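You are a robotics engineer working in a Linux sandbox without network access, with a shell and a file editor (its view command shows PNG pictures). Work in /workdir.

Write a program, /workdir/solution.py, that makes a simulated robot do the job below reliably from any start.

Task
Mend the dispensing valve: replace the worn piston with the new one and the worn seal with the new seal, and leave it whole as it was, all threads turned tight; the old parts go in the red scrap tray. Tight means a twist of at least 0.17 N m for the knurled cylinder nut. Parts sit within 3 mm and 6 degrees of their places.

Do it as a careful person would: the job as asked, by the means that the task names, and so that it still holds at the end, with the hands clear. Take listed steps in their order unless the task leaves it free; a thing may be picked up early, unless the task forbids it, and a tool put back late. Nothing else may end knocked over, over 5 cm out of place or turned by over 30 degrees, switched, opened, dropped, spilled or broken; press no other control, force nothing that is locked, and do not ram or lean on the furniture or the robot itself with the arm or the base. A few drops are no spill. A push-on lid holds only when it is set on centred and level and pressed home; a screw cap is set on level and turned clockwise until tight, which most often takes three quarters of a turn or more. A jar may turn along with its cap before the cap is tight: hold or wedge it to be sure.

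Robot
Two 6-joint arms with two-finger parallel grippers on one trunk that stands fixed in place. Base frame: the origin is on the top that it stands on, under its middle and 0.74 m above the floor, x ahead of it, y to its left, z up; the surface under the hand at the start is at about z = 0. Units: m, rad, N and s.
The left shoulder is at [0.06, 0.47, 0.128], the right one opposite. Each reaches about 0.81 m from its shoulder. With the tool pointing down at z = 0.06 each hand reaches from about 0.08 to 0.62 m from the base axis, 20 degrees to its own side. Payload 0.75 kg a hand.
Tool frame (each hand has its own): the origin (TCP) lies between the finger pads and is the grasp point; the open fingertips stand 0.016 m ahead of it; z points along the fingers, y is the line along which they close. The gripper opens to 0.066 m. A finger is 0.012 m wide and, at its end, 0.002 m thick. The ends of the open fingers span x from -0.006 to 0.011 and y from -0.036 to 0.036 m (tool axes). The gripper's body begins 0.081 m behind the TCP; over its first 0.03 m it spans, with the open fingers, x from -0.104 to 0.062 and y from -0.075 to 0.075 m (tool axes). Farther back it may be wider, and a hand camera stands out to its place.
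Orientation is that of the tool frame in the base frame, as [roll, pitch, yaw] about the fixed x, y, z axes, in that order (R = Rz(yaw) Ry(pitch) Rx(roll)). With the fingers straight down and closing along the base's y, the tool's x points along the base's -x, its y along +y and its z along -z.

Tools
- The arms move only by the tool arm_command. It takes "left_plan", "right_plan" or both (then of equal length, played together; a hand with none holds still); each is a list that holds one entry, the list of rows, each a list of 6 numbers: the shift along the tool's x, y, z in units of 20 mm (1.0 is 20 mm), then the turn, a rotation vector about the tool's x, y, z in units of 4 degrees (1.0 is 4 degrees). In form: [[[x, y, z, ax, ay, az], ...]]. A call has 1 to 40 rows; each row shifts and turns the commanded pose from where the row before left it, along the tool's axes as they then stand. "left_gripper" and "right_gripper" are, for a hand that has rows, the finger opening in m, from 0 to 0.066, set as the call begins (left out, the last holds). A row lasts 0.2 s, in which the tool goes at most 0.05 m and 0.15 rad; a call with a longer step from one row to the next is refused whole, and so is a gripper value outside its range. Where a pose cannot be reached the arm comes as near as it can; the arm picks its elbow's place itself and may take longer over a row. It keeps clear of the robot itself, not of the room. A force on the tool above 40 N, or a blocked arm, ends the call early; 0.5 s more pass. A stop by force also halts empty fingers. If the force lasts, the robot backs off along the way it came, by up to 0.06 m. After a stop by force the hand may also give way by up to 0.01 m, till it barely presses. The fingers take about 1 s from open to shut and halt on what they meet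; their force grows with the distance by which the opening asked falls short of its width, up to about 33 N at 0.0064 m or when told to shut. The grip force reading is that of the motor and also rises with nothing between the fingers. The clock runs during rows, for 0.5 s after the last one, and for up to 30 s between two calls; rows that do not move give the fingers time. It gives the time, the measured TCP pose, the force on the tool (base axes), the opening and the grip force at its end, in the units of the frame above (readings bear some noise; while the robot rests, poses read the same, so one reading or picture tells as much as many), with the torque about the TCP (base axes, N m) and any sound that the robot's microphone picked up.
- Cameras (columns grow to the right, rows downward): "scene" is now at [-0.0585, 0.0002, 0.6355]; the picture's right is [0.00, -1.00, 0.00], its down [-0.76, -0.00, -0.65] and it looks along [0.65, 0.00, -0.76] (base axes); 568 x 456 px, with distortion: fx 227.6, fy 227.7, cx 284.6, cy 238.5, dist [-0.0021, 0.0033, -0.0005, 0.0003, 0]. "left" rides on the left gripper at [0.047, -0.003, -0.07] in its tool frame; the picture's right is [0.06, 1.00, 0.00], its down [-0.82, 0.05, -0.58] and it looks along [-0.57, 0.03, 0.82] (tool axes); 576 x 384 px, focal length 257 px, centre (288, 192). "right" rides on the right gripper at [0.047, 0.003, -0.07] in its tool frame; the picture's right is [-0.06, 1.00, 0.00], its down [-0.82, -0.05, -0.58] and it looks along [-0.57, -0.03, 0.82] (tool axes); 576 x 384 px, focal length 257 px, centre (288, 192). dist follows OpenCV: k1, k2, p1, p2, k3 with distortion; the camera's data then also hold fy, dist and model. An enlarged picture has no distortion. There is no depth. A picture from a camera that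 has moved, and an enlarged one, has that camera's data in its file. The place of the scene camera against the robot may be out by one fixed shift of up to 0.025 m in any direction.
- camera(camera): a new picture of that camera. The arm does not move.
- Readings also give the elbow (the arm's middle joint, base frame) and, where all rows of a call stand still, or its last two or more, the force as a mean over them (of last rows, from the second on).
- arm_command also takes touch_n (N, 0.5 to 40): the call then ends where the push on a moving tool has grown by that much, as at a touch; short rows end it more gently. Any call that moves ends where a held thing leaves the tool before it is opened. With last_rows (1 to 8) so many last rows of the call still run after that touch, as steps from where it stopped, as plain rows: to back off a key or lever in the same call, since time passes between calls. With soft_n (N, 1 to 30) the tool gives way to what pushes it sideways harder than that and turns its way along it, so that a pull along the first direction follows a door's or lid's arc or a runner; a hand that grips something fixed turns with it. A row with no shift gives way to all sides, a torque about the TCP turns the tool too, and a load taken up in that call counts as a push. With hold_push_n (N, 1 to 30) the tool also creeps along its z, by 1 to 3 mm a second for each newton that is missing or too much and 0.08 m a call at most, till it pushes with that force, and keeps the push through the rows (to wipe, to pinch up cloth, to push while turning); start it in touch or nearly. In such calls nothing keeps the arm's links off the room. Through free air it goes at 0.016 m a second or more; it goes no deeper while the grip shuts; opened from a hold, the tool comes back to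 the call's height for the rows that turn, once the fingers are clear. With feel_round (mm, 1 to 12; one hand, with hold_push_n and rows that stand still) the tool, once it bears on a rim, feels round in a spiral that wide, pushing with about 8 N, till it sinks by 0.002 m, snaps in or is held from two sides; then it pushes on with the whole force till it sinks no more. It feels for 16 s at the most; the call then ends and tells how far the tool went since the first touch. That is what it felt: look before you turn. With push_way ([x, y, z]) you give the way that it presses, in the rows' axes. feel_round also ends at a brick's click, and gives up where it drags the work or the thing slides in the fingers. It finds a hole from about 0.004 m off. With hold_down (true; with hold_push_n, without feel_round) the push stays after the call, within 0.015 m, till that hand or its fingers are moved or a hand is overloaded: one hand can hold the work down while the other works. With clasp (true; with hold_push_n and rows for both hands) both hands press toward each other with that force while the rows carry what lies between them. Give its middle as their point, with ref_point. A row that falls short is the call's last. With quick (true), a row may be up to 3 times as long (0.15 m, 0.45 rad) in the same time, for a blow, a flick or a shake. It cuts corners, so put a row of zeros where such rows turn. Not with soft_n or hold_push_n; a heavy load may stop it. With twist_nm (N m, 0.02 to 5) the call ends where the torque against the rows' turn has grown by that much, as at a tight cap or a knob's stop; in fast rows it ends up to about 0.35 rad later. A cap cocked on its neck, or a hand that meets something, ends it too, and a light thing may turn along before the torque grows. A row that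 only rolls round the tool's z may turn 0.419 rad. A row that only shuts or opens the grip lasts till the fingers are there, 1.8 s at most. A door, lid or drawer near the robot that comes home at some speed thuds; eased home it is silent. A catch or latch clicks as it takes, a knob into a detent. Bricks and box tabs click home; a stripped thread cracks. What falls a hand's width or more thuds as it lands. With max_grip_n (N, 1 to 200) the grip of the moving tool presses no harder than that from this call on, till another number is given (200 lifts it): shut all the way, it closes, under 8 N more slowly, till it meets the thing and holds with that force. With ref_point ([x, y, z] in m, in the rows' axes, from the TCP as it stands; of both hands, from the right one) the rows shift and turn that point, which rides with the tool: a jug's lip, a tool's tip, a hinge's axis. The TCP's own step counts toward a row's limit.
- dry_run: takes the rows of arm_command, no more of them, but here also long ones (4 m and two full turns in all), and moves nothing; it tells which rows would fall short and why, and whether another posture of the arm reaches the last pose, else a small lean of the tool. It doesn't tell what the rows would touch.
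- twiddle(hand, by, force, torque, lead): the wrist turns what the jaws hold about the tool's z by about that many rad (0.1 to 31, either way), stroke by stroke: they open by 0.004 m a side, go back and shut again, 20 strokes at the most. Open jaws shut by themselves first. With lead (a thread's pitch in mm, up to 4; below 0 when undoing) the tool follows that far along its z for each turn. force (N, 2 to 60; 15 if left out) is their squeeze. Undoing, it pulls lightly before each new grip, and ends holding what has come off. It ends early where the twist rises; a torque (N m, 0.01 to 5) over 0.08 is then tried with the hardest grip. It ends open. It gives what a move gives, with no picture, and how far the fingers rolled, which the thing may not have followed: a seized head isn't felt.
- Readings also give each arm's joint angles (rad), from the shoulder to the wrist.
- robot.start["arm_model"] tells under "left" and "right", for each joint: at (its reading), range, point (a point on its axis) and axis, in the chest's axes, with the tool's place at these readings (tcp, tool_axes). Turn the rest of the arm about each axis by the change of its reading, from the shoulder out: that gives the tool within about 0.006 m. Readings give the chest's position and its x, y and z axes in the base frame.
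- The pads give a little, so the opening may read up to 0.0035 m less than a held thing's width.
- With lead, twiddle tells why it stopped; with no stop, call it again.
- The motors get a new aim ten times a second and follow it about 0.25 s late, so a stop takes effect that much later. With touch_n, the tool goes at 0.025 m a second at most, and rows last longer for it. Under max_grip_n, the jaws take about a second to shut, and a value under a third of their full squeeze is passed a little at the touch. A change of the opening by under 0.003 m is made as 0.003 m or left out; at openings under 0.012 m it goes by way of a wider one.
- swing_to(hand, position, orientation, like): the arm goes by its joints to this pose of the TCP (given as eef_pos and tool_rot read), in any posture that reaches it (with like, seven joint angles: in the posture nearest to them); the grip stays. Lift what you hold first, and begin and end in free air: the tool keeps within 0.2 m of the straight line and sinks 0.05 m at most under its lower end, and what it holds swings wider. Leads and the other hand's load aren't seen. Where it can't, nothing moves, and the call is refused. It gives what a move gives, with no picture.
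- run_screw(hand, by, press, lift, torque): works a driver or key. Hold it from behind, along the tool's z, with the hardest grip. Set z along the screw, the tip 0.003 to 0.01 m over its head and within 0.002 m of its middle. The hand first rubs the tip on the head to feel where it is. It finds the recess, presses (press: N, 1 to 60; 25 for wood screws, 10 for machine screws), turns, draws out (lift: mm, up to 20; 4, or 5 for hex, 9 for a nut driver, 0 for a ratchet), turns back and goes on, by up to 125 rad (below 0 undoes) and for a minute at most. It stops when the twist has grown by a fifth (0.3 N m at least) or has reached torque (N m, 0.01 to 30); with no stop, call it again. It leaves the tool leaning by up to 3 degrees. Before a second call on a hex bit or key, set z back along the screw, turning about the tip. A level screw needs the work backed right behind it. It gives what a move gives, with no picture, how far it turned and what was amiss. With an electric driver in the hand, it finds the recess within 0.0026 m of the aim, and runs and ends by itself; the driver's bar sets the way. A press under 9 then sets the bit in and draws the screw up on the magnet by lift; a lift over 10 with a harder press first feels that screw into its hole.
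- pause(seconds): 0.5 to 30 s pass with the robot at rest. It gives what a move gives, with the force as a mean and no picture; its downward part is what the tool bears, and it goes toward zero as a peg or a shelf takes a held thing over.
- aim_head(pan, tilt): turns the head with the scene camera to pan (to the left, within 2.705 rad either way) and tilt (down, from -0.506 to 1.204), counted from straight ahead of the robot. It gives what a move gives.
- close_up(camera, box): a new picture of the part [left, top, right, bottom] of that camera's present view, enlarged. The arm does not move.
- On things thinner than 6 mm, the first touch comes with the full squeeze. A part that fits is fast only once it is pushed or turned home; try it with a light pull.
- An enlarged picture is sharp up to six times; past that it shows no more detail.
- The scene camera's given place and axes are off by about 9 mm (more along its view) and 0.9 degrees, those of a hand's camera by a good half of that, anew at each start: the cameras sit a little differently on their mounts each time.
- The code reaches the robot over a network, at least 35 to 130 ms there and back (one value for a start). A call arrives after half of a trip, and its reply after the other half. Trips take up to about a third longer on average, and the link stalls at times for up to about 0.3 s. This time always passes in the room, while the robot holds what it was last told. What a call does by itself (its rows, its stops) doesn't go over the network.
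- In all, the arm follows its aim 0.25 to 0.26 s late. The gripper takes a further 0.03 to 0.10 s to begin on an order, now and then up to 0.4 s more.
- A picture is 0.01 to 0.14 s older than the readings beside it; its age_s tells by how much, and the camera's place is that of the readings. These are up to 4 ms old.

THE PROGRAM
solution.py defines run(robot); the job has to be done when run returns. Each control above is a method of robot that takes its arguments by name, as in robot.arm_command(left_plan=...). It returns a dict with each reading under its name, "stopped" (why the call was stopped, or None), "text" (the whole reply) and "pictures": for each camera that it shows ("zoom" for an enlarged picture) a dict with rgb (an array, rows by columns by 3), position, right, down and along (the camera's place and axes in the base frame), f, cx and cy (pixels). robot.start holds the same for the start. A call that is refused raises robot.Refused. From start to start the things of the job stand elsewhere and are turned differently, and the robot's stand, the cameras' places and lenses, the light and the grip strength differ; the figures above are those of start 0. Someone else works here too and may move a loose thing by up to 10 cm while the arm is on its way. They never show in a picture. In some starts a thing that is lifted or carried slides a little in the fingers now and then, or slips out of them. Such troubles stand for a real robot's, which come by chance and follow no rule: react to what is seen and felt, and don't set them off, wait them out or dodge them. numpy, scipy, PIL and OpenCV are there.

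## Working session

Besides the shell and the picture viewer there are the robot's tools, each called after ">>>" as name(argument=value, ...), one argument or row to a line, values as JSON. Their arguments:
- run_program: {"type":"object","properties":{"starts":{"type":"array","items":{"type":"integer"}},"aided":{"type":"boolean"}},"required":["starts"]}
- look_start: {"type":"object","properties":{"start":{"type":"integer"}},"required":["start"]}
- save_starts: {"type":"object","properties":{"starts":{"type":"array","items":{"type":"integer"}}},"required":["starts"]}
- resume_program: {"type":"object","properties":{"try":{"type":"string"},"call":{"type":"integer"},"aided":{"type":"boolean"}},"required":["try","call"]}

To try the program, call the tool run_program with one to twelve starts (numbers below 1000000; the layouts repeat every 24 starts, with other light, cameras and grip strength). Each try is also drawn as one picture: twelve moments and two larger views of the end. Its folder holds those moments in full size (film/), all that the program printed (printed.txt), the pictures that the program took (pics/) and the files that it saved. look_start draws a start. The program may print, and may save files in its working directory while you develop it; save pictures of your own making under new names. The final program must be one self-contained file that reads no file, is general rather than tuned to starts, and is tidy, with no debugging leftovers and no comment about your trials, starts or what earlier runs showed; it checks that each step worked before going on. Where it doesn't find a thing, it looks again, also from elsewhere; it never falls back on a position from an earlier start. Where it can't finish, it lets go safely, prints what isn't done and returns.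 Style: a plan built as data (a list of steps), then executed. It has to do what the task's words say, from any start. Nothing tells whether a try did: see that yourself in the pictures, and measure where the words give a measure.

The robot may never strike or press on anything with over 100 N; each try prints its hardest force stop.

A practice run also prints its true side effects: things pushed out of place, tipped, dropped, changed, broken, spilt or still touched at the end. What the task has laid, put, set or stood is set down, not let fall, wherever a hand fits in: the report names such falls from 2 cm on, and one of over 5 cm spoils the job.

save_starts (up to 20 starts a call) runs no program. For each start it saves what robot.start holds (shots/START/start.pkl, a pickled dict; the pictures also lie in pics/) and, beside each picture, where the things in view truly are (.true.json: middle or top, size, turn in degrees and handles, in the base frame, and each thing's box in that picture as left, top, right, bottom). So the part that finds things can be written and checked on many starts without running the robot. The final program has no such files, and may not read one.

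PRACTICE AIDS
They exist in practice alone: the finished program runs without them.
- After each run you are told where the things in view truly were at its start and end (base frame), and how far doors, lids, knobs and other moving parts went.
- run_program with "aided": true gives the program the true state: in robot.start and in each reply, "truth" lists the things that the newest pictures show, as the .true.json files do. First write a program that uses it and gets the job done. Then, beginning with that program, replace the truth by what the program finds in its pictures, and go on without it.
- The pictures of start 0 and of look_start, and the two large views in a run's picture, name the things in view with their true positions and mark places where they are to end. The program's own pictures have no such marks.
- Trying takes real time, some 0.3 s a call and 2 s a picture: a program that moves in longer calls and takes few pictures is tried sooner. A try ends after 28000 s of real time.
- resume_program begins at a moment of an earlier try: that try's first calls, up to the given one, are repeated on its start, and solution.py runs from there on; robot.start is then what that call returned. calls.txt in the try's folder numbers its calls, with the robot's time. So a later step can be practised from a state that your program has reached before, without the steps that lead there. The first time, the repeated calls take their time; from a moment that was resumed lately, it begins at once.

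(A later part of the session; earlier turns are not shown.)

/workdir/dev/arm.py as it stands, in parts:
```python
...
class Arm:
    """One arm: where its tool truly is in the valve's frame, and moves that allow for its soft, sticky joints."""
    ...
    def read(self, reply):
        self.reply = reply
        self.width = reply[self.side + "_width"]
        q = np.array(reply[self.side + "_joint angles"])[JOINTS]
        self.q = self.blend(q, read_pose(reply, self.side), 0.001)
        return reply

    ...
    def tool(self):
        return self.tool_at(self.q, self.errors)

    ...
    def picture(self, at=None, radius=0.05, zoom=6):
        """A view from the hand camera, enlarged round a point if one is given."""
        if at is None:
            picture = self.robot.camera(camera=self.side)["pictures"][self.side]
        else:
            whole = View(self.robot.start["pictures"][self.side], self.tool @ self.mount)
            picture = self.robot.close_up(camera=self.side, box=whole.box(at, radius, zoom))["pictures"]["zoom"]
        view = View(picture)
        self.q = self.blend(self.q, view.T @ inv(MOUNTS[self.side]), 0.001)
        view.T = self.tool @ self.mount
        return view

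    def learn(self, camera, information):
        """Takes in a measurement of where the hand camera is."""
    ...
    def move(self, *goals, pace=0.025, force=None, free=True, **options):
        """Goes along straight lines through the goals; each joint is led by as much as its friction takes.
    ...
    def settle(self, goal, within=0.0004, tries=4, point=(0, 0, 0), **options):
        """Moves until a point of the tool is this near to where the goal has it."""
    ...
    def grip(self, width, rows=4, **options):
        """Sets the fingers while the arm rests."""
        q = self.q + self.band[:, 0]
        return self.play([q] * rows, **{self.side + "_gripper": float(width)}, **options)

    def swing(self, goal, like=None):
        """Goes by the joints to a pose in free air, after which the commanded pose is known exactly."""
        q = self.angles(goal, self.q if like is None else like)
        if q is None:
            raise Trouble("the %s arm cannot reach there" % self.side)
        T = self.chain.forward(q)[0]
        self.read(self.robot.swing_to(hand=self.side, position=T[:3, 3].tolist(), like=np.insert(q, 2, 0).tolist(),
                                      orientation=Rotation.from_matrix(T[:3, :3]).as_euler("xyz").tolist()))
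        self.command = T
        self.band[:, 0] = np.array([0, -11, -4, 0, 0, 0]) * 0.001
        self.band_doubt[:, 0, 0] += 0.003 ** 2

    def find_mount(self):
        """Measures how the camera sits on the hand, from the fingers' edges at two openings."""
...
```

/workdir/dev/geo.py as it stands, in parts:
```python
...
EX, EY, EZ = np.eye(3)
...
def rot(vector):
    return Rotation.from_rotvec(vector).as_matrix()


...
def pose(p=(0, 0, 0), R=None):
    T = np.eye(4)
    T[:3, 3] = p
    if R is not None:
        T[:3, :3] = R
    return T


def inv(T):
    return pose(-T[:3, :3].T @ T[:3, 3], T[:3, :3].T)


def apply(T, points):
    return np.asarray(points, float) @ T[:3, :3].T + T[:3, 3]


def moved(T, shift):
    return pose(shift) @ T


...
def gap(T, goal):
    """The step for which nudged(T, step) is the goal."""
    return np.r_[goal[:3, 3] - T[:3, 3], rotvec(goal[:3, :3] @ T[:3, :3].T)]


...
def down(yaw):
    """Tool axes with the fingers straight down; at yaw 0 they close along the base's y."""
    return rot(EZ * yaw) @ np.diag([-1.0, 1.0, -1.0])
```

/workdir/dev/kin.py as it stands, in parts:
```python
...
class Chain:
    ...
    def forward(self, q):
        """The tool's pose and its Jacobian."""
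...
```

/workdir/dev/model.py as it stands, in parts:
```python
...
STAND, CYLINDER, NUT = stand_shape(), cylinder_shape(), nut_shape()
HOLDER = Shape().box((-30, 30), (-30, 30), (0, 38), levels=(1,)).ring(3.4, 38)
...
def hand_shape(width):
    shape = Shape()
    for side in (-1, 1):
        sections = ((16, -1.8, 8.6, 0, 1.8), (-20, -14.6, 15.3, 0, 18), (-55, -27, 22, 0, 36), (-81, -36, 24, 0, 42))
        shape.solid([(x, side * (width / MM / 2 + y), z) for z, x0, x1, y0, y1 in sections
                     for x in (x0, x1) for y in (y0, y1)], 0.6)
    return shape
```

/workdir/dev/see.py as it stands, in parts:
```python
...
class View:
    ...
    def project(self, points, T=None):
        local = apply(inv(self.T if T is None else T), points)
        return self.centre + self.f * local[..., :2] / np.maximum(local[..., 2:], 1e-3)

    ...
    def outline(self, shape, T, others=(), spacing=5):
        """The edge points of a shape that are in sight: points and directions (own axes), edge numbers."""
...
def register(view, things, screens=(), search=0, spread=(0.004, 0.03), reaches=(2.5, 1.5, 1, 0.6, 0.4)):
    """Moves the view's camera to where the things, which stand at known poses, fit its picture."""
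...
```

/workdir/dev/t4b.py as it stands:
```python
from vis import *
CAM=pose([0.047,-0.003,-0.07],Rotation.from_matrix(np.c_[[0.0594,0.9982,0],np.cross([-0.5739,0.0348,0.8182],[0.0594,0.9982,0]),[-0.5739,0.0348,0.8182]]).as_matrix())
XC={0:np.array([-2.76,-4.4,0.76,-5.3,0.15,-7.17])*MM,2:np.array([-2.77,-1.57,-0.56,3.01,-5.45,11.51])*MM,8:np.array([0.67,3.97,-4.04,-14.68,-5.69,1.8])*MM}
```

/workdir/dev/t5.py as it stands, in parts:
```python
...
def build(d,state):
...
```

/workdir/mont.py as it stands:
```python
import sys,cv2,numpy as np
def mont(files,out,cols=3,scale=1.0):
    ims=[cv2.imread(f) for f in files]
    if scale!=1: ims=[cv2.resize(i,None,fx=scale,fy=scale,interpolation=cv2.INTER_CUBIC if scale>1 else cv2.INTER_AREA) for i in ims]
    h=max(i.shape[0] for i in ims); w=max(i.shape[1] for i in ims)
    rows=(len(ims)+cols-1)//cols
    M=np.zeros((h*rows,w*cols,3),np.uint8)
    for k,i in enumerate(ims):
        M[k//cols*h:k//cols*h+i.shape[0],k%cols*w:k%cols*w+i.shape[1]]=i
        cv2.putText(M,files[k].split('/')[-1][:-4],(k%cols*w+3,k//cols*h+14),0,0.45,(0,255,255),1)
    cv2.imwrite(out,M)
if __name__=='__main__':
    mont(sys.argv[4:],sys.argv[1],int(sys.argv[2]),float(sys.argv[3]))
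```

View /workdir/pics/a.png

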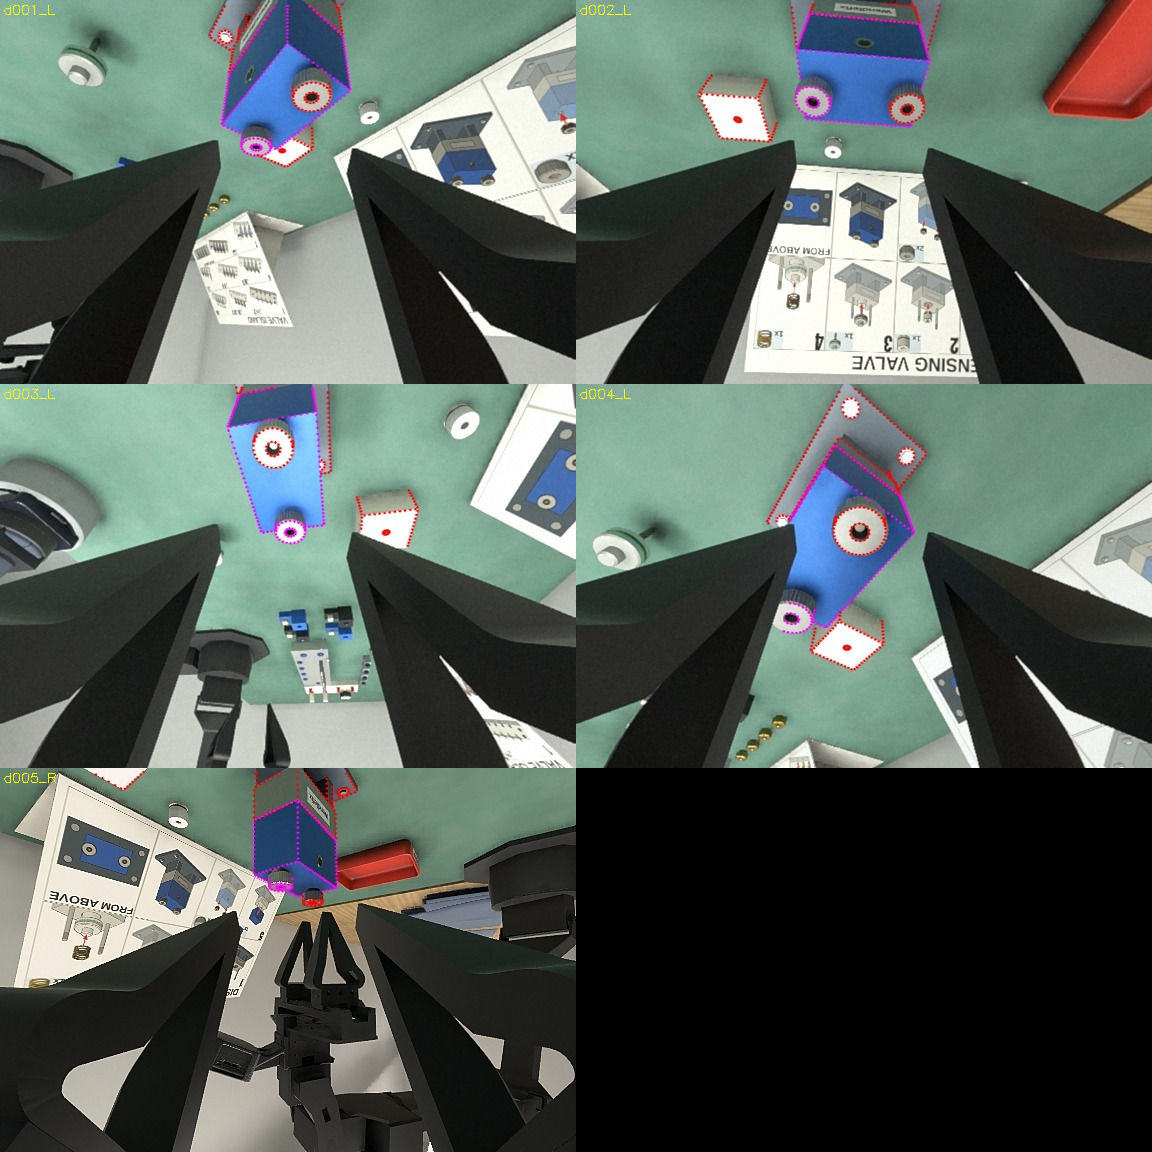

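>>> run_program(
  starts=[1],
  aided=true,
)

```text
start 1: the program ran to its end; ended at 138 s after 39 calls; force stops 0; side effects: none; picture: runs/011_start1/film.png
truly, at the start (base frame, m): new seal middle [0.459, 0.02, 0.011], turned -155.0 degrees; new piston middle [0.177, -0.088, 0.029], turned 90.0 degrees; blue air cylinder middle [0.3, 0.05, 0.098], turned -90.0 degrees; knurled cylinder nut middle [0.3, 0.079, 0.131], turned -90.0 degrees; knurled cylinder nut middle [0.3, 0.021, 0.131], turned -90.0 degrees; scrap top [0.3, 0.315, 0.004], turned -90.0 degrees; red scrap tray middle [0.3, 0.315, 0.014], turned -90.0 degrees; black valve coil middle [0.251, -0.385, 0.016], turned -90.0 degrees; blue valve coil middle [0.343, -0.385, 0.016], turned -90.0 degrees; manifold bar middle [0.272, -0.6, 0.035], turned -90.0 degrees; knurled coil nut middle [0.435, -0.466, 0.007], turned -90.0 degrees; blue valve coil middle [0.251, -0.323, 0.016], turned -90.0 degrees; black valve coil middle [0.343, -0.323, 0.016], turned -90.0 degrees; knurled coil nut middle [0.435, -0.408, 0.007], turned -90.0 degrees; knurled coil nut middle [0.435, -0.35, 0.007], turned -90.0 degrees; valve leaflet middle [0.606, 0.123, 0.133], turned -91.0 degrees
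truly, at the end (base frame, m): new seal middle [0.459, 0.02, 0.011], turned -155.0 degrees; new piston middle [0.177, -0.088, 0.029], turned 90.0 degrees; blue air cylinder middle [0.3, 0.05, 0.098], turned -90.0 degrees; knurled cylinder nut middle [0.3, 0.079, 0.132], turned 164.0 degrees; knurled cylinder nut middle [0.3, 0.021, 0.131], turned -90.0 degrees; scrap top [0.3, 0.315, 0.004], turned -90.0 degrees; piston holder middle [0.4, -0.085, 0.019], turned -90.0 degrees; red scrap tray middle [0.3, 0.315, 0.014], turned -90.0 degrees; valve leaflet middle [0.606, 0.123, 0.133], turned -91.0 degrees; blue valve coil middle [0.251, -0.323, 0.016], turned -90.0 degrees; black valve coil middle [0.343, -0.323, 0.016], turned -90.0 degrees; black valve coil middle [0.251, -0.385, 0.016], turned -90.0 degrees; blue valve coil middle [0.343, -0.385, 0.016], turned -90.0 degrees
```

```bash
cd /workdir; tail -n +14 runs/011_start1/log.txt | cut -c1-700; cat runs/011_start1/calls.txt | tail -18 | cut -c1-200; python3 mont.py pics/a.png 3 0.8 runs/011_start1/d00[6-9]*.jpg runs/011_start1/d01*.jpg
```

```text
over t 23 miss [-0.1  -0.45 -1.42 -0.75 -0.87 -5.58] band [  0.34 -19.11  -2.87   1.53  -2.07   2.89   3.03  13.56   9.71   2.01   5.15   3.15] w 0.0437 None
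L share 0.85 n 398 tcp innovation [-0.02  0.37  0.09 -2.96  0.55  2.2 ]
    errors [  8.27  -0.32   0.75 -43.92 -11.64  49.1   -0.23  -0.47  -3.95   4.67   4.09   5.5   -0.1    0.18  -0.07  -0.3   -0.34   0.63]
Rview t 26 miss [  1.23  -1.41  -5.11 -13.1    6.93  -0.57] band [  7.15 -15.87  -8.32 -18.11   0.41  18.93   3.04  16.15   9.74   2.05   4.99   3.11] w 0.0444 None
R share 0.81 n 227 tcp innovation [  1.64   1.59  -4.44 -25.53 -33.55  15.45]
    errors [ -1.68   5.2    5.39 -27.06  -2.11 -17.81  -1.33  -1.49   0.55   0.06  -2.37   3.78  -0.     0.    -0.04   0.12  -0.51  -0.03]
fine t 30 miss [-1.14  1.31 -3.56  5.41  2.97  0.88] band [  0.34 -18.97  -9.14   1.53   1.08   1.77   3.03  13.57   3.94   2.01   2.75   3.11] w 0.0318 None
fine t 32 miss [-0.15  0.43 -0.95  0.68  0.27  1.4 ] band [  0.34 -18.97 -11.03   1.61   2.37   1.12   3.03  13.57   5.19   2.04   3.52   3.58] w 0.0318 None
fine t 34 miss [0.14 0.21 1.56 1.41 0.36 0.67] band [  0.34 -18.95  -8.95   1.61  -0.32   0.96   3.03  13.57   4.37   2.04   2.54   3.65] w 0.0318 None
L share 0.87 n 389 tcp innovation [-0.07  0.13 -0.29  0.34  0.1  -0.05]
    errors [  8.27  -0.16   1.14 -43.95 -11.65  49.09  -0.35   0.17  -3.69   4.73   3.99   5.48  -0.15   0.26  -0.24  -0.17  -0.31   0.54]
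fine t 36 miss [-0.78 -0.3   2.42 -6.36 -2.44 -0.09] band [ -0.62 -14.72 -10.05   0.76   0.88   0.96   2.98  13.8    3.97   1.91   2.12   3.65] w 0.0318 None
fine t 38 miss [ 1.4   0.02  0.24  0.87 -0.02  0.18] band [  0.61 -16.23  -7.53   1.01  -0.6    2.33   2.07  13.67   2.88   1.78   1.5    3.47] w 0.0318 None
fine t 40 miss [ 0.81 -0.98  0.31 -1.84 -1.39 -1.9 ] band [  0.73 -17.56  -5.25   1.09  -0.7    3.4    2.14  14.98   3.84   1.82   1.54   4.02] w 0.0318 None
L share 0.92 n 409 tcp innovation [ 0.29 -0.04 -0.19 -0.39  0.38  0.23]
    errors [  8.12   0.15   0.44 -43.84 -11.6   48.92  -0.46   0.03  -3.78   4.81   3.89   5.43   0.08   0.21  -0.36  -0.4   -0.07   0.59]
Rz share 0.83 n 477 tcp innovation [ 1.48  1.49 -0.84  1.78 -0.75 -0.46]
    errors [ -2.53   5.56   6.36 -27.2   -3.3  -16.73  -1.22  -1.61   0.65  -0.7   -3.67   4.08   0.17   0.16  -0.15   0.5   -0.84  -0.21]
clock: 134.0 | left_eef_pos: [0.299, 0.0812, 0.1612] | left_tool_rot: [3.088, 0.016, -1.19] | left_ft_force: [4.6, -5.7, 2.4] | left_ft_torque: [0.23, 0.16, 0.0] | left_width: 0.0659 | left_gripper_force: 0.1 | left_joint angles: [0.998, 0.365, 0.0, 1.293, 0.051, 1.51, 2.944] | left_elbow: [0.148, 0.3328, 0.387] | right_eef_pos: [0.213, -0.0887, 
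['stopped: the force on the tool changed by as much as was asked; the commanded pose is now the measured one', 'fingers rolled: -4.451', 'strokes: 7'] 161.63311004638672
twiddled t 134 miss [  -0.15   -0.61   18.07   22.37  -13.58 2984.06] band [  0.73 -17.56  -5.25   1.09  -0.7    3.4    2.14  14.98   3.84   1.82   1.54   4.02] w 0.0659 the force on the tool changed by as much as was asked; the commanded pose is now the measured one
Rz share 0.84 n 467 tcp innovation [-0.07 -0.    0.03  2.43 -2.32  0.25]
    errors [ -3.31   5.64   6.86 -27.99  -5.51 -17.03  -1.38  -1.55   0.81  -0.55  -3.44   4.88   0.14   0.17  -0.13   1.01  -1.25  -0.24]
clock: 136.8 | left_eef_pos: [0.2995, 0.0807, 0.1612] | left_tool_rot: [3.088, 0.012, -1.19] | left_ft_force: [2.3, -3.1, -0.8] | left_mean force: [1.86, -3.27, -0.19] | left_ft_torque: [-0.02, -0.03, 0.02] | left_width: 0.0 | left_gripper_force: 25.3 | left_joint angles: [0.997, 0.365, 0.0, 1.295, 0.051, 1.504, 2.944] | left_elbow: [0.148, 0.332
['fingers rolled: 0.0', 'strokes: 0', 'stopped: the jaws are shut, and hold nothing'] 2.83675217628479
twiddled t 137 miss [   0.34   -1.1    18.04   18.67   -7.56 2984.27] band [  0.73 -17.56  -5.25   1.09  -0.7    3.4    2.14  14.98   3.84   1.82   1.54   4.02] w 0.0 the jaws are shut, and hold nothing
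Rz share 0.81 n 477 tcp innovation [-0.09  0.09  0.08  0.52 -0.52 -0.9 ]
    errors [ -3.47   5.62   6.92 -28.09  -5.87 -17.17  -1.41  -1.53   0.83  -0.53  -3.42   5.33   0.11   0.2   -0.11   1.14  -1.34  -0.44]
L share 0.84 n 116 tcp innovation [ 0.13 -0.43  0.18 -0.52 -6.08  1.6 ]
    errors [  8.69   0.58  -0.61 -45.   -12.36  50.89  -0.29  -0.87  -5.42   4.84   3.79   6.41   0.16  -0.16  -0.12  -0.34  -3.72   0.97]
lifted t 138 miss [  0.83   0.86 -40.99  -1.67   5.16 101.04] band [   0.73  -20.29 -110.34    1.09  106.53  -73.34    2.14   14.69   12.07    1.82    9.85   -0.32] w 0.0 None
L share 0.75 n 206 tcp innovation [-0.03  0.11  0.09  1.69  0.06 -1.01]
    errors [  8.89   0.46  -0.45 -45.29 -12.26  51.34  -0.35  -0.74  -5.44   4.8    3.79   6.71   0.13  -0.05  -0.04   0.61  -3.21   0.27]
Lz share 0.83 n 198 tcp innovation [-0.15  1.32 -0.81 -5.36  0.91 -7.67]
    errors [  4.93   3.37  -1.97 -44.67 -12.57  49.49   0.78  -0.72  -5.07   6.56   4.17   9.18  -0.     0.85  -0.41  -3.08  -2.9   -1.65]
Rz share 0.79 n 404 tcp innovation [ 0.08 -0.4   0.09  0.35 -0.11  0.98]
    errors [ -3.57   5.62   6.85 -28.07  -5.91 -17.23  -1.44  -1.51   0.84  -0.47  -3.29   5.07   0.12   0.05  -0.07   1.13  -1.32  -0.21]
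22 30.5 s arm_command
23 32.2 s arm_command
24 34.0 s arm_command
25 34.0 s camera
26 36.3 s arm_command
27 38.1 s arm_command
28 39.8 s arm_command
29 39.9 s camera
30 40.0 s close_up
31 134.0 s twiddle
32 134.0 s close_up
33 136.8 s twiddle
34 136.8 s close_up
35 137.0 s camera
36 138.0 s arm_command
37 138.1 s camera
38 138.2 s close_up
39 138.3 s close_up
```

View /workdir/pics/a.png

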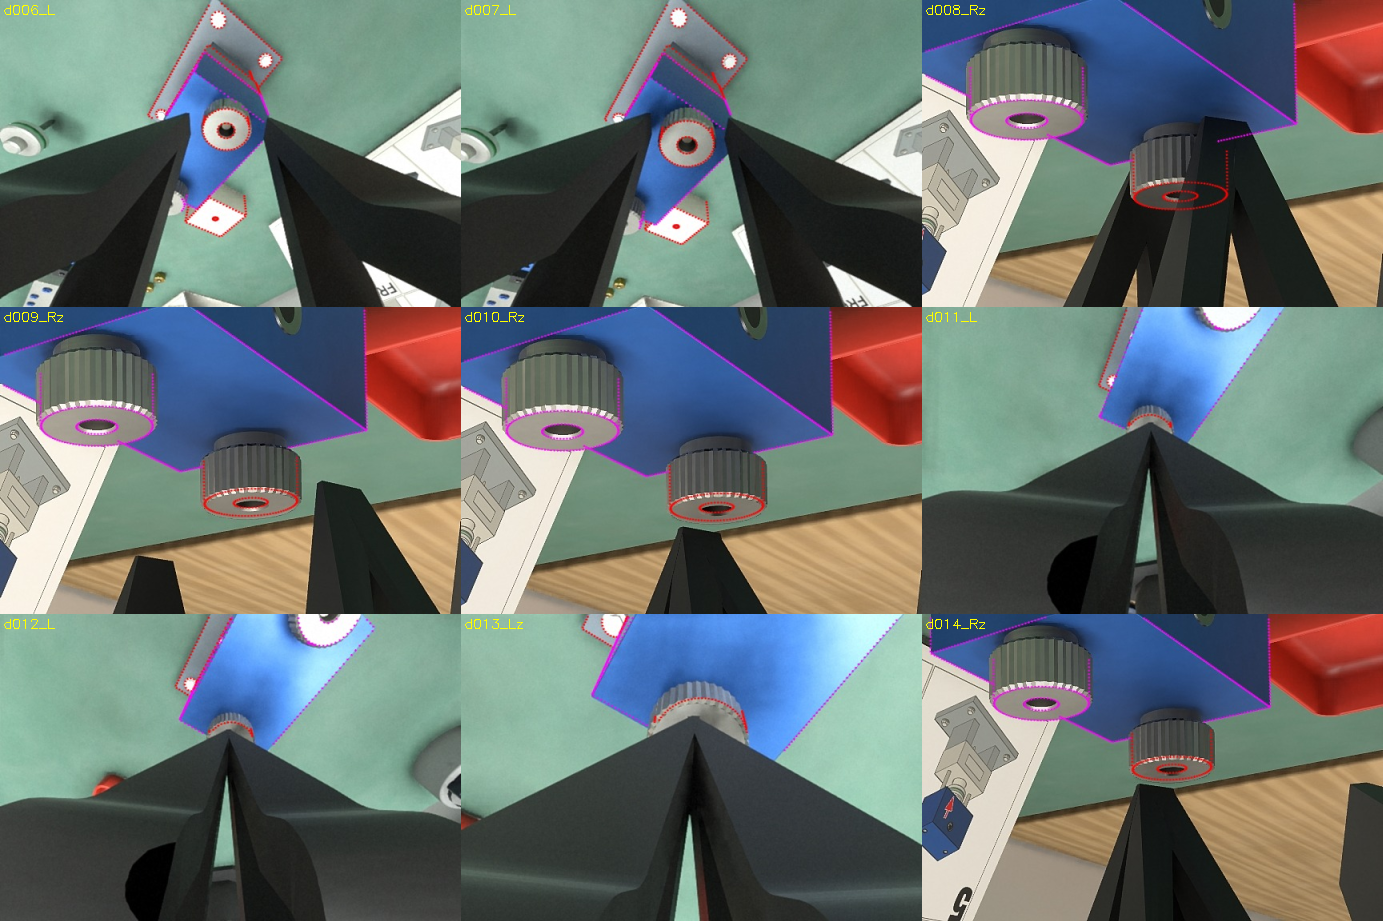

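```bash
cd /workdir/dev
cat > dbg.py <<'E'
import pickle, time, io, base64, zlib, traceback
np.set_printoptions(precision=2,suppress=True,linewidth=220)
_log=[]
class Recorder:
    def __init__(self, robot, start=None, first=0):
        self._r=robot; self.Refused=robot.Refused; self.start=start or robot.start; self.calls=[]; self.first=first
        self.calls.append(('start',{},self._plain(self.start),0))
    def _plain(self,r,pics=True):
        d={k:v for k,v in r.items() if k!='pictures'}
        d['pictures']={k:{a:p[a] for a in p.keys()} for k,p in r.get('pictures',{}).items()} if pics else {}
        return d
    def __getattr__(self,name):
        def call(**kw):
            t=time.time(); r=getattr(self._r,name)(**kw)
            self.calls.append((name,kw,self._plain(r,False),time.time()-t)); return r
        return call
    def number(self): return self.first+len(self.calls)-1
    def save(self): pickle.dump(self.calls,open('calls.pkl','wb'))
def log(*a):
    with open('log.txt','a') as f: print(*a,file=f)
def draw(view, things, others=(), scale=1, spacing=4):
    im=cv2.resize(view.rgb[:,:,::-1],None,fx=scale,fy=scale,interpolation=cv2.INTER_CUBIC)
    for i,(shape,T) in enumerate(things):
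        p,w,_=view.outline(shape,T,[t for j,t in enumerate(things) if j!=i]+list(others),spacing)
        for u in view.project(apply(T,p)):
            u=(u+0.5)*scale-0.5
            cv2.circle(im,(int(round(u[0]*16)),int(round(u[1]*16))),10,(0,0,255) if i%2==0 else (255,0,255),-1,cv2.LINE_AA,4)
    return im
def keep(tag,view,things=(),others=(),**extra):
    _log.append(dict(tag=tag,rgb=view.rgb,f=view.f,centre=view.centre,T=view.T,**extra))
    cv2.imwrite('d%03d_%s.jpg'%(len(_log),tag),draw(view,things,others),[cv2.IMWRITE_JPEG_QUALITY,92])
def dump(): pickle.dump(_log,open('views.pkl','wb'))
class _P(pickle.Pickler):
    def persistent_id(self,o):
        if isinstance(o,Recorder): return 'robot'
        if isinstance(o,(type,Shape)) or callable(o):
            for k,v in globals().items():
                if v is o and (isinstance(o,Shape) or getattr(o,'__module__','').startswith('<run') or getattr(o,'__module__','')=='__main__'): return 'g:'+k
        return None
def checkpoint(robot,name,obj):
    b=io.BytesIO(); _P(b).dump(obj)
    pickle.dump((robot.calls[0][2],robot.number(),b.getvalue()),open('ck_%s_%d.pkl'%(name,robot.number()),'wb'))
def restore(robot,text):
    start,first,blob=pickle.loads(zlib.decompress(base64.b64decode(text)))
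    robot=Recorder(robot,start,first)
    class U(pickle.Unpickler):
        def persistent_load(self,k): return robot if k=='robot' else globals()[k[2:]]
    return robot,U(io.BytesIO(blob)).load()
E
cat > build.py <<'E'
import sys,re,base64,zlib,pickle
args=sys.argv[1:]; state='None'
if '--state' in args:
    i=args.index('--state'); start,first,blob=pickle.load(open(args[i+1],'rb')); del args[i:i+2]
    for p in start['pictures'].values(): p['rgb']=p['rgb']*0
    state=repr(base64.b64encode(zlib.compress(pickle.dumps((start,first,blob)))).decode())
out=[re.sub(r'(?m)^from (geo|vis|kin|rec|arm|model|see|find|job) import \*\n','',open('/workdir/dev/'+f).read()) for f in args]
text='\n'.join(out)+('\nSTATE=%s\n'%state if 'dbg.py' in args else '')
compile(text,'solution.py','exec')
open('/workdir/solution.py','w').write(text)
E
python3 - <<'E'
s=open('arm.py').read()
s=s.replace('''    def swing(self, goal, like=None):''','''    def roll(self, turn, pace=0.4, **options):
        """Turns the wrist alone; the other joints rest."""
        rows = int(abs(turn) / pace) + 1
        self.command = self.command @ pose(R=rot(EZ * turn))
        plan = [[0, 0, 0, 0, 0, np.degrees(turn / rows) / 4]] * rows + [[0] * 6]
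        return self.read(self.robot.arm_command(**{self.side + "_plan": [plan]}, **options))

    def swing(self, goal, like=None):''')
open('arm.py','w').write(s)
E
cat > e3.py <<'E'
class W: pass
def run(robot):
    if STATE: robot,w=restore(robot,STATE)
    else: robot,w=Recorder(robot),None
    try: go(robot,w)
    finally: dump(); robot.save()
def look(w,A,tag,search=0,at=None,radius=0.06,learn=True):
    v=A.picture(at,radius); T0=v.T; scr=[(hand_shape(A.width),A.tool)]
    m=register(v,list(w.things.values()),scr,search,*([(0.02,0.05),(5,4,3,2,1.5,1,0.6,0.4)] if search>0.01 else []))
    log(tag,len(_log)+1,'share %.2f n %d'%(m.share,m.count),'tcp innovation',gap(T0@inv(A.mount),v.T@inv(A.mount))*1000)
    keep(tag,v,list(w.things.values()),[(hand_shape(A.width),v.T@inv(A.mount))],side=A.side,width=A.width,mount=A.mount,names=list(w.things),T0=T0)
    if m.share>0.6 and learn: A.learn(v.T,m.information)
def show(A,goal,tag): log(tag,'t %.0f miss'%A.reply['clock'],gap(goal,A.tool)*1000,'q6 %.2f'%A.q[5],'w',A.width,A.reply['stopped'],'F',A.reply[A.side+'_ft_force'],A.reply[A.side+'_ft_torque'],A.reply[A.side+'_gripper_force'],A.reply.get('sound',''))
def aim(at,yaw,tilt,dist):
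    Rt=down(yaw)@rot(EY*tilt); return pose(np.array(at)-Rt[:,2]*dist-Rt[:,0]*0.015,Rt)
def setup(robot):
    w=W()
    T={t['name']:t for t in robot.start['truth']}
    V=pose(np.array(T['blue air cylinder']['centre'])*[1,1,0])
    L,R=w.L,w.R=Arm(robot,'left'),Arm(robot,'right'); L.valve=R.valve=V
    w.things={'stand':(STAND,np.eye(4)),'cyl':(CYLINDER,pose([0,0,.072])),'n1':(NUT,pose([0,.029,.124])),'n2':(NUT,pose([0,-.029,.124])),'holder':(HOLDER,pose([.1,-.135,0]))}
    for A,p,yaw in ((L,[-.1,.2,.2],-1.2),(R,[-.1,-.3,.2],1.0)):
        g=pose(p,down(yaw)); A.swing(g); show(A,g,'swing')
        m=A.find_mount(); log('mount',m.share,m.count,m.numbers*1000)
    for k,(yaw,tilt) in enumerate(((-1.0,-0.5),(0,-0.3),(-1.8,-0.3))):
        g=aim([0,0,.07],yaw,tilt,0.16); L.move(g); show(L,g,'view'); look(w,L,'L',0.04 if k==0 else 0.008)
    g=pose([0,.029,.17],down(-1.0)); L.move(g); show(L,g,'over'); look(w,L,'L',0.005)
    g=aim([0,0,.07],1.0,-0.9,0.22); R.move(g); show(R,g,'Rview'); look(w,R,'R',0.04)
    return w
def unscrew(w,name,y,spot):
    L,R=w.L,w.R
    L.grip(0.031)
    g=pose([0,y,.165],down(-1.0)); L.move(g); show(L,g,'over'); look(w,L,'L')
    L.roll(2.9-L.q[5]); Rt=swing(L.tool[:3,2],-EZ)@L.tool[:3,:3]
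    g=pose([0,y,.155],Rt); L.settle(g,0.0007); show(L,g,'over'); look(w,L,'L')
    g=pose([0,y,.1425],Rt); L.settle(g,0.0007); show(L,g,'down'); look(w,L,'L')
    del w.things[name]
    for k in range(8):
        L.grip(0.0); show(L,g,'shut')
        if k==0:
            for j in range(6): L.roll(-0.02); show(L,g,'break'); log('  lag',gap(L.chain.forward(L.q)[0],L.command)*1000)
        L.roll(-2.9-L.q[5]); show(L,g,'turned'); look(w,R,'Rz',at=np.array([0,y,.135]),radius=0.025)
        before=L.tool; L.move(moved(before,EZ*0.005),pace=0.003,free=False); show(L,g,'pulled')
        if L.tool[2,3]-before[2,3]>0.003: break
        L.grip(0.029); L.roll(2.9-L.q[5]); show(L,g,'back')
        g=pose([0,y,before[2,3]],Rt); L.settle(g,0.0007); show(L,g,'again')
    L.move(moved(L.tool,EZ*0.025),pace=0.005); look(w,R,'Rz',at=np.array([0,y,.145]),radius=0.03)
    L.roll(-L.q[5]); look(w,L,'L'); look(w,L,'Lz',at=apply(L.tool,[0,0,.01]),radius=0.02,learn=False)
    Rt=down(-1.0)
    L.move(pose([*spot,.17],Rt),pose([*spot,.03],Rt)); g=pose([*spot,.016],Rt); L.move(g,pace=0.004,free=False); show(L,g,'set')
    L.grip(0.035); L.move(pose([*spot,.05],Rt),pace=0.01); look(w,L,'parked',learn=False); L.move(pose([*spot,.17],Rt))
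def go(robot,w):
    w=setup(robot); checkpoint(robot,'setup',w)
    unscrew(w,'n1',.029,(-.10,.12)); checkpoint(robot,'n1',w)
E
python3 build.py geo.py kin.py see.py model.py arm.py dbg.py e3.py
```

```text
(no output)
```

>>> run_program(
  starts=[1],
  aided=true,
)

```text
start 1: the program ran to its end; ended at 186 s after 133 calls; force stops 0; side effects: none; picture: runs/012_start1/film.png
truly, at the start (base frame, m): new seal middle [0.459, 0.02, 0.011], turned -155.0 degrees; new piston middle [0.177, -0.088, 0.029], turned 90.0 degrees; blue air cylinder middle [0.3, 0.05, 0.098], turned -90.0 degrees; knurled cylinder nut middle [0.3, 0.079, 0.131], turned -90.0 degrees; knurled cylinder nut middle [0.3, 0.021, 0.131], turned -90.0 degrees; scrap top [0.3, 0.315, 0.004], turned -90.0 degrees; red scrap tray middle [0.3, 0.315, 0.014], turned -90.0 degrees; black valve coil middle [0.251, -0.385, 0.016], turned -90.0 degrees; blue valve coil middle [0.343, -0.385, 0.016], turned -90.0 degrees; manifold bar middle [0.272, -0.6, 0.035], turned -90.0 degrees; knurled coil nut middle [0.435, -0.466, 0.007], turned -90.0 degrees; blue valve coil middle [0.251, -0.323, 0.016], turned -90.0 degrees; black valve coil middle [0.343, -0.323, 0.016], turned -90.0 degrees; knurled coil nut middle [0.435, -0.408, 0.007], turned -90.0 degrees; knurled coil nut middle [0.435, -0.35, 0.007], turned -90.0 degrees; valve leaflet middle [0.606, 0.123, 0.133], turned -91.0 degrees
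truly, at the end (base frame, m): new seal middle [0.459, 0.02, 0.011], turned -155.0 degrees; new piston middle [0.177, -0.088, 0.029], turned 90.0 degrees; blue air cylinder middle [0.3, 0.05, 0.098], turned -90.0 degrees; knurled cylinder nut middle [0.3, 0.079, 0.131], turned -90.0 degrees; knurled cylinder nut middle [0.3, 0.021, 0.131], turned -90.0 degrees; scrap top [0.3, 0.315, 0.004], turned -90.0 degrees; piston holder middle [0.4, -0.085, 0.019], turned -90.0 degrees; blue valve coil middle [0.251, -0.323, 0.016], turned -90.0 degrees; black valve coil middle [0.343, -0.323, 0.016], turned -90.0 degrees; black valve coil middle [0.251, -0.385, 0.016], turned -90.0 degrees; valve leaflet middle [0.606, 0.123, 0.133], turned -91.0 degrees; blue valve coil middle [0.343, -0.385, 0.016], turned -90.0 degrees; red scrap tray middle [0.3, 0.315, 0.014], turned -90.0 degrees
```

```bash
cd /workdir; ls runs/012_start1 | head -50 | tr '\n' ' '; tail -n +14 runs/012_start1/log.txt | cut -c1-200 | head -60
```

```text
calls.pkl calls.txt ck_n1_133.pkl ck_setup_20.pkl d001_L.jpg d002_L.jpg d003_L.jpg d004_L.jpg d005_R.jpg d006_L.jpg d007_L.jpg d008_L.jpg d009_Rz.jpg d010_Rz.jpg d011_Rz.jpg d012_Rz.jpg d013_Rz.jpg d014_Rz.jpg d015_Rz.jpg d016_Rz.jpg d017_Rz.jpg d018_L.jpg d019_Lz.jpg d020_parked.jpg film film.png log.txt pics printed.txt solution.py views.pkl R 5 share 0.81 n 231 tcp innovation [  1.83   2.04  -4.37 -26.64 -33.24  15.43]
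over t 30 miss [-1.05  1.13 -2.55  0.84  1.63 -1.64] q6 -0.04 w 0.0307 None F [-2.2, 3.5, -1.9] [-0.14, -0.02, -0.02] 0.1 
L 6 share 0.86 n 394 tcp innovation [ 0.04  0.04 -0.33  0.67  1.17  0.7 ]
over t 38 miss [ 0.01  0.15 -0.23  3.06  1.96 -0.67] q6 -2.97 w 0.0307 None F [2.0, -4.2, -0.3] [0.08, -0.01, -0.06] 0.0 
L 7 share 0.83 n 243 tcp innovation [ 0.56 -0.14  0.07  1.84 -4.58 -1.52]
down t 46 miss [ 0.78  1.    1.25 -1.47 -3.13  0.92] q6 -2.97 w 0.0307 None F [-0.7, 2.5, -1.0] [-0.21, 0.02, -0.03] 0.3 
L 8 share 0.81 n 293 tcp innovation [-0.21 -0.17 -0.42 -0.05 -0.58  0.56]
shut t 48 miss [-0.62  0.19  0.38 -1.86 -2.09 -0.83] q6 -2.97 w 0.0207 None F [3.6, -6.2, 2.9] [0.38, 0.13, -0.01] 33.3 
break t 49 miss [-0.6   0.18  0.37 -2.22 -2.17  0.71] q6 -2.97 w 0.0207 None F [1.9, -4.3, 2.4] [0.19, 0.17, -0.18] 32.9 
  lag [  0.82  -0.14  11.85 -21.08 -13.96  21.29]
break t 50 miss [-0.51  0.08  0.39 -2.26 -3.17 26.96] q6 -2.94 w 0.0207 None F [4.2, -6.1, 6.0] [0.27, 0.21, -0.23] 33.3 
  lag [  0.72  -0.05  11.84 -21.35 -13.12  15.01]
break t 51 miss [-0.4  -0.04  0.38 -3.34 -3.71 47.98] q6 -2.92 w 0.0207 None F [3.6, -4.5, 1.3] [0.23, 0.2, -0.19] 33.1 
  lag [  0.61   0.07  11.85 -20.38 -12.53  13.92]
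break t 52 miss [-0.5   0.06  0.4  -2.75 -3.08 74.02] q6 -2.90 w 0.0207 None F [-3.5, 5.9, -1.0] [-0.35, -0.13, -0.14] 33.4 
  lag [  0.71  -0.02  11.82 -21.19 -13.34   7.94]
break t 53 miss [-0.55  0.03  0.37 -2.84 -3.46 86.89] q6 -2.88 w 0.0207 None F [2.2, -3.8, 1.8] [0.32, 0.11, -0.14] 33.1 
  lag [  0.76   0.    11.86 -20.91 -12.73  15.04]
break t 54 miss [ -0.4   -0.04   0.41  -4.39  -3.69 110.58] q6 -2.86 w 0.0207 None F [5.4, -8.7, 7.2] [0.28, 0.2, -0.14] 33.2 
  lag [  0.61   0.07  11.82 -19.54 -12.44  11.28]
turned t 55 miss [ -0.56  -0.03   0.38  -3.4   -3.95 152.75] q6 -2.82 w 0.0207 None F [0.3, -0.2, 0.3] [-0.33, -0.14, -0.09] 33.0 
Rz 9 share 0.88 n 325 tcp innovation [ 1.27  1.19 -1.04  0.59  0.38  1.94]
pulled t 57 miss [ -0.53  -0.07   0.47  -3.38  -3.78 158.3 ] q6 -2.81 w 0.0207 None F [-2.2, 4.8, -10.4] [-0.34, -0.2, 0.1] 32.8 
back t 59 miss [ -1.81  -1.3    1.69  -4.33  -7.43 -88.25] q6 -3.05 w 0.0285 None F [0.3, -0.2, -0.1] [-0.09, -0.06, -0.02] 0.1 
again t 66 miss [ 0.21 -0.07 -0.01 -0.19 -2.17 -0.44] q6 -2.97 w 0.0285 None F [-4.3, 7.2, -4.6] [-0.3, -0.09, 0.02] 0.0 
shut t 68 miss [-0.3  -0.44  0.06 -0.87 -1.24 -0.75] q6 -2.97 w 0.0207 None F [1.9, -2.6, 0.6] [0.18, 0.04, 0.1] 33.1 
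turned t 69 miss [ -0.28  -0.45   0.08  -0.79  -1.75 -67.41] q6 -3.04 w 0.0207 None F [-4.6, 6.1, 0.0] [-0.24, -0.19, 0.16] 33.0 
Rz 10 share 0.89 n 328 tcp innovation [ 0.55  0.14 -0.51  1.3  -0.96  2.71]
pulled t 71 miss [ -0.14  -0.2    0.55  -0.43   0.54 -76.04] q6 -3.05 w 0.0207 None F [0.3, 0.5, -6.6] [-0.31, -0.09, -0.02] 32.9 
back t 73 miss [ -0.2   -0.15   1.56   0.73  -0.01 -84.32] q6 -3.06 w 0.0289 None F [5.3, -7.4, 3.1] [0.26, 0.21, 0.0] 0.2 
again t 80 miss [ 1.2   0.03  1.52 -0.08 -4.55  1.02] q6 -2.97 w 0.0289 None F [2.8, -2.0, 1.1] [-0.12, 0.01, -0.01] 0.1 
shut t 81 miss [ 0.14 -0.7   1.46 -2.48 -1.5  -2.22] q6 -2.97 w 0.0207 None F [4.3, -7.3, 5.2] [0.2, 0.33, 0.03] 33.3 
turned t 82 miss [  0.13  -0.7    1.36  -2.47  -1.17 -72.15] q6 -3.04 w 0.0207 None F [4.0, -6.8, 3.9] [0.21, 0.07, 0.17] 32.6 
Rz 11 share 0.87 n 322 tcp innovation [ 0.36  0.25 -0.35  0.66 -1.03  1.54]
pulled t 84 miss [ -0.29  -0.35   2.86   1.62   1.35 -82.2 ] q6 -3.05 w 0.0207 None F [0.9, 0.8, -7.0] [-0.09, 0.08, -0.01] 33.3 
back t 87 miss [ -1.53  -0.61   2.57   3.43   0.75 -89.43] q6 -3.06 w 0.0289 None F [-0.7, 1.7, -1.9] [-0.29, -0.11, 0.02] 0.0 
again t 94 miss [-2.4   0.45 -4.18  5.74  2.08 -4.44] q6 -2.97 w 0.0289 None F [1.0, -0.3, -1.9] [-0.16, -0.06, -0.03] 0.1 
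shut t 96 miss [-1.59  0.96 -4.16  7.34 -0.2  -4.24] q6 -2.97 w 0.0207 None F [2.3, -1.9, 1.9] [0.11, 0.18, 0.07] 33.3 
turned t 96 miss [ -1.5    1.01  -4.13   7.67  -1.15 -65.52] q6 -3.03 w 0.0207 None F [-3.1, 7.6, 0.5] [-0.34, -0.11, 0.18] 33.4 
Rz 12 share 0.87 n 324 tcp innovation [-0.09 -0.11  0.01  0.76 -0.22  1.03]
pulled t 98 miss [ -1.6    1.34  -3.17  11.52   1.77 -73.62] q6 -3.04 w 0.0207 None F [-6.1, 7.8, -10.2] [-0.36, -0.22, 0.0] 33.0 
back t 101 miss [ -1.54   1.5   -2.42  14.49   0.23 -91.31] q6 -3.06 w 0.0289 None F [-5.0, 9.6, -2.8] [-0.11, 0.03, 0.02] 0.0 
again t 108 miss [ 0.39 -0.37  0.04 -1.4  -1.68 -1.29] q6 -2.97 w 0.0289 None F [-0.2, 0.4, 0.7] [-0.13, -0.02, 0.03] 0.0 
shut t 109 miss [ 0.1  -0.58  0.07 -0.51 -3.56 -3.83] q6 -2.97 w 0.0207 None F [-0.7, 2.4, 2.6] [-0.21, 0.19, 0.07] 33.1 
turned t 110 miss [  0.19  -0.73   0.05  -0.49  -3.78 -67.87] q6 -3.04 w 0.0207 None F [-4.0, 6.7, -0.4] [-0.23, -0.08, 0.14] 32.7 
Rz 13 share 0.87 n 321 tcp innovation [ 0.17 -0.08 -0.2   1.23 -0.72  1.31]
pulled t 113 miss [  0.18  -0.78   0.07   1.99  -2.44 -70.91] q6 -3.04 w 0.0207 None F [-1.8, 4.5, -4.9] [-0.4, -0.08, 0.07] 33.0 
back t 115 miss [ -1.02  -1.9   -0.01   2.35  -5.45 -95.52] q6 -3.06 w 0.0289 None F [-3.0, 5.6, -0.4] [0.09, 0.17, 0.05] 0.1 
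again t 120 miss [-0.13 -0.42  0.17  3.1   0.57 -0.76] q6 -2.97 w 0.0289 None F [-1.5, 2.5, 1.0] [0.22, 0.21, 0.04] 0.0 
shut t 122 miss [-0.11 -0.47  0.09  5.72 -0.84 -4.05] q6 -2.97 w 0.0207 None F [-8.1, 12.0, 0.0] [-0.42, -0.01, 0.08] 32.9 
turned t 123 miss [  0.18  -0.89   0.12   4.18  -2.83 -72.88] q6 -3.04 w 0.0207 None F [-0.5, 3.5, 3.9] [0.13, 0.21, 0.19] 32.7 
Rz 14 share 0.86 n 329 tcp innovation [ 0.15 -0.04 -0.06  0.96 -0.42  1.11]
pulled t 125 miss [  0.18  -0.97   0.18  12.69   3.18 -85.52] q6 -3.05 w 0.0207 None F [-5.3, 9.2, -9.2] [-0.47, -0.08, 0.0] 32.7 
back t 127 miss [ -0.08  -2.44  -0.01  19.24  -2.17 -93.42] q6 -3.06 w 0.0289 None F [-6.5, 11.4, -2.3] [-0.31, -0.08, 0.0] 0.0 
again t 134 miss [ 3.28 -0.48 -0.29 -1.65 -5.46  7.35] q6 -2.97 w 0.0289 None F [7.5, -11.8, 10.3] [0.12, 0.26, 0.05] 0.8 
shut t 136 miss [ 1.38 -2.09 -0.07 -4.64 -6.38 -4.15] q6 -2.98 w 0.0204 None F [2.7, -8.1, 9.0] [0.19, 0.23, 0.12] 32.9 
turned t 137 miss [  1.84  -2.69  -0.17  -7.55  -8.23 -72.07] q6 -3.04 w 0.0204 None F [0.2, -4.0, 2.3] [0.23, 0.11, 0.19] 32.5 
Rz 15 share 0.87 n 328 tcp innovation [ 0.22  0.03 -0.17  1.18 -0.78  1.39]
pulled t 139 miss [  1.86  -2.7   -0.22  -8.63  -5.95 -77.29] q6 -3.05 w 0.0204 None F [3.4, -6.2, -2.5] [0.21, -0.06, 0.23] 32.7 
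back t 141 miss [  1.87  -1.44  -0.17  -1.31  -7.23 -83.  ] q6 -3.05 w 0.0292 None F [-0.2, 1.3, 2.7] [0.0, -0.04, 0.02] 0.1 
```

```bash
cd /workdir/dev; cat e1.py t6.py plot.py; ls ../runs/008_start2 ../pics | tr '\n' ' '
```

```text
def run(robot):
    robot=Recorder(robot)
    rng=np.random.default_rng(1)
    st={s:read_pose(robot.start,s) for s in ('left','right')}
    def go(goals,still=3,n=None):
        if n is None: n=int(max(1,*[max(np.linalg.norm(gap(st[s],g)[:3])/0.03,np.linalg.norm(gap(st[s],g)[3:])/0.12)+1 for s,g in goals.items()]))
        kw={}
        for s,g in goals.items():
            d=gap(st[s],g); rows=[]
            for k in range(n):
                a=nudged(st[s],d*k/n); b=nudged(st[s],d*(k+1)/n); x=inv(a)@b
                rows.append([float(v) for v in np.r_[x[:3,3]/0.02,np.degrees(rotvec(x))/4]])
            kw[s+'_plan']=[rows+[[0.]*6]*still]; st[s]=g
        robot.arm_command(**kw); robot.calls[-1][2]['cmd']=dict(st)
    for c,yaw in (([0.28,0.2,0.22],-1.2),([0.2,0.25,0.12],-0.5)):
        base={'left':pose(c,down(yaw)),'right':pose(np.array(c)*[1,-1,1],down(-yaw))}
        go(base)
        for k in range(22):
            sc=[0.012,0.003][k%2]
            go({s:nudged(base[s],rng.normal(size=6)*np.r_[[sc]*3,[sc*4]*3]) for s in base})
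            if k%5==0: go(dict(st),still=4)
    g=pose([0.25,0.25,0.2],down(-1.0))
    r=robot.swing_to(hand='left',position=[0.25,0.25,0.2],orientation=[float(x) for x in Rotation.from_matrix(g[:3,:3]).as_euler('xyz')])
    st['left']=g; robot.calls[-1][2]['cmd']=dict(st)
    print(r['text'][:200])
    for k in range(4): go({'left':nudged(g,rng.normal(size=6)*0.01)})
    robot.save()
from kin import *
from t4b import CAM,XC
import pickle,sys
np.set_printoptions(precision=2,suppress=True,linewidth=200)
P=pickle.load(open('poses.pkl','rb'))
for s in (0,2,8):
    st=pickle.load(open(f'../shots/{s}/start.pkl','rb')); ch=Chain(st,'left')
    O=[p for p in P if p['s']==s and p['score']>0.8]
    nom=[inv(pose(p['l']['p'],p['l']['R']))@p['T0'] for p in O]; CN=nudged(CAM,np.mean([gap(CAM,n) for n in nom],0))
    print('nominal',gap(CAM,CN)*1000, np.std([gap(CAM,n) for n in nom],0)*1000)
    for p in O:
        p['q']=ch.solve(p['T0']@inv(CN),p['l']['q'][JOINTS]); p['q']=p['l']['q'][JOINTS] if p['q'] is None else p['q']; qc=ch.solve(pose(p['l']['cp'],p['l']['cR']),p['q'])
        p['e']=qc-p['q'] if s and qc is not None else 0*p['q']; p['L']=np.linalg.cholesky(np.linalg.inv(p['cov']*0.3**2+np.diag([1e-4]*3+[5e-4]*3)**2)).T
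    for mode in ('const','offsets','offsets+sag','offsets+sag+lash'):
        def pred(x,p):
            q=p['q'].copy()
            if mode!='const': q+=x[12:18]*MM
            if 'sag' in mode:
                J=ch.forward(q)[1]; q+=x[18:24]*MM*(J[2]+0.1*np.cross(J[3:].T,-ch.forward(q)[0][:3,2])[:,2])/0.3
            if 'lash' in mode: q+=x[24:30]*np.clip(p['e'],-0.01,0.01)*100*MM
            T=ch.forward(q)[0]@nudged(CAM,x[:6]*MM)
            return nudged(T,x[6:12]*MM) if mode=='const' else T
        def res(x): return np.concatenate([p['L']@gap(p['T'],pred(x,p)) for p in O]+[(x[:6]-XC[s]/MM)/[5,.2,.3,1,5,1],x[6:]/50])
        o=least_squares(res,np.zeros(30),loss='soft_l1'); x=o.x
        E=np.array([gap(p['T']@pose([0,0,0.1]),pred(x,p)@pose([0,0,0.1])) for p in O])*1000
        print(s,mode,'cost %.0f'%o.cost,len(O),'rms',E.std(0),'\n    cam',x[:6]-XC[s]/MM,'off',x[12:18],'sag',x[18:24],'lash',x[24:])
import cv2,numpy as np
def scatter(x,y,c=None,title='',w=290,h=220):
    im=np.full((h,w,3),255,np.uint8); x=np.array(x,float); y=np.array(y,float)
    x0,x1,y0,y1=x.min(),x.max()+1e-9,y.min(),y.max()+1e-9
    U=lambda a:int(15+(a-x0)/(x1-x0)*(w-30)); V=lambda b:int(h-18-(b-y0)/(y1-y0)*(h-40))
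    cv2.line(im,(U(0),0),(U(0),h),(200,200,200)); cv2.line(im,(0,V(0)),(w,V(0)),(200,200,200))
    for i in range(len(x)):
        col=(0,0,0) if c is None else ((0,0,255) if c[i]>0 else (255,0,0) if c[i]<0 else (120,120,120))
        cv2.circle(im,(U(x[i]),V(y[i])),2,col,-1)
    cv2.putText(im,'%s y %.3g..%.3g'%(title,y0,y1),(2,12),0,0.42,(0,0,0)); cv2.putText(im,'x %.3g..%.3g'%(x0,x1),(2,h-4),0,0.42,(0,0,0))
    cv2.rectangle(im,(0,0),(w-1,h-1),(0,0,0)); return im
def grid(ims,cols,out='/workdir/pics/a.png'):
    h=max(i.shape[0] for i in ims); w=max(i.shape[1] for i in ims)
    M=np.zeros((h*((len(ims)+cols-1)//cols),w*cols,3),np.uint8)
    for k,i in enumerate(ims): M[k//cols*h:k//cols*h+i.shape[0],k%cols*w:k%cols*w+i.shape[1]]=i
    cv2.imwrite(out,M)
../pics: a.png b.png m0.png m1.png m2.png m3.png  ../runs/008_start2: calls.pkl calls.txt film film.png pics printed.txt solution.py 
```

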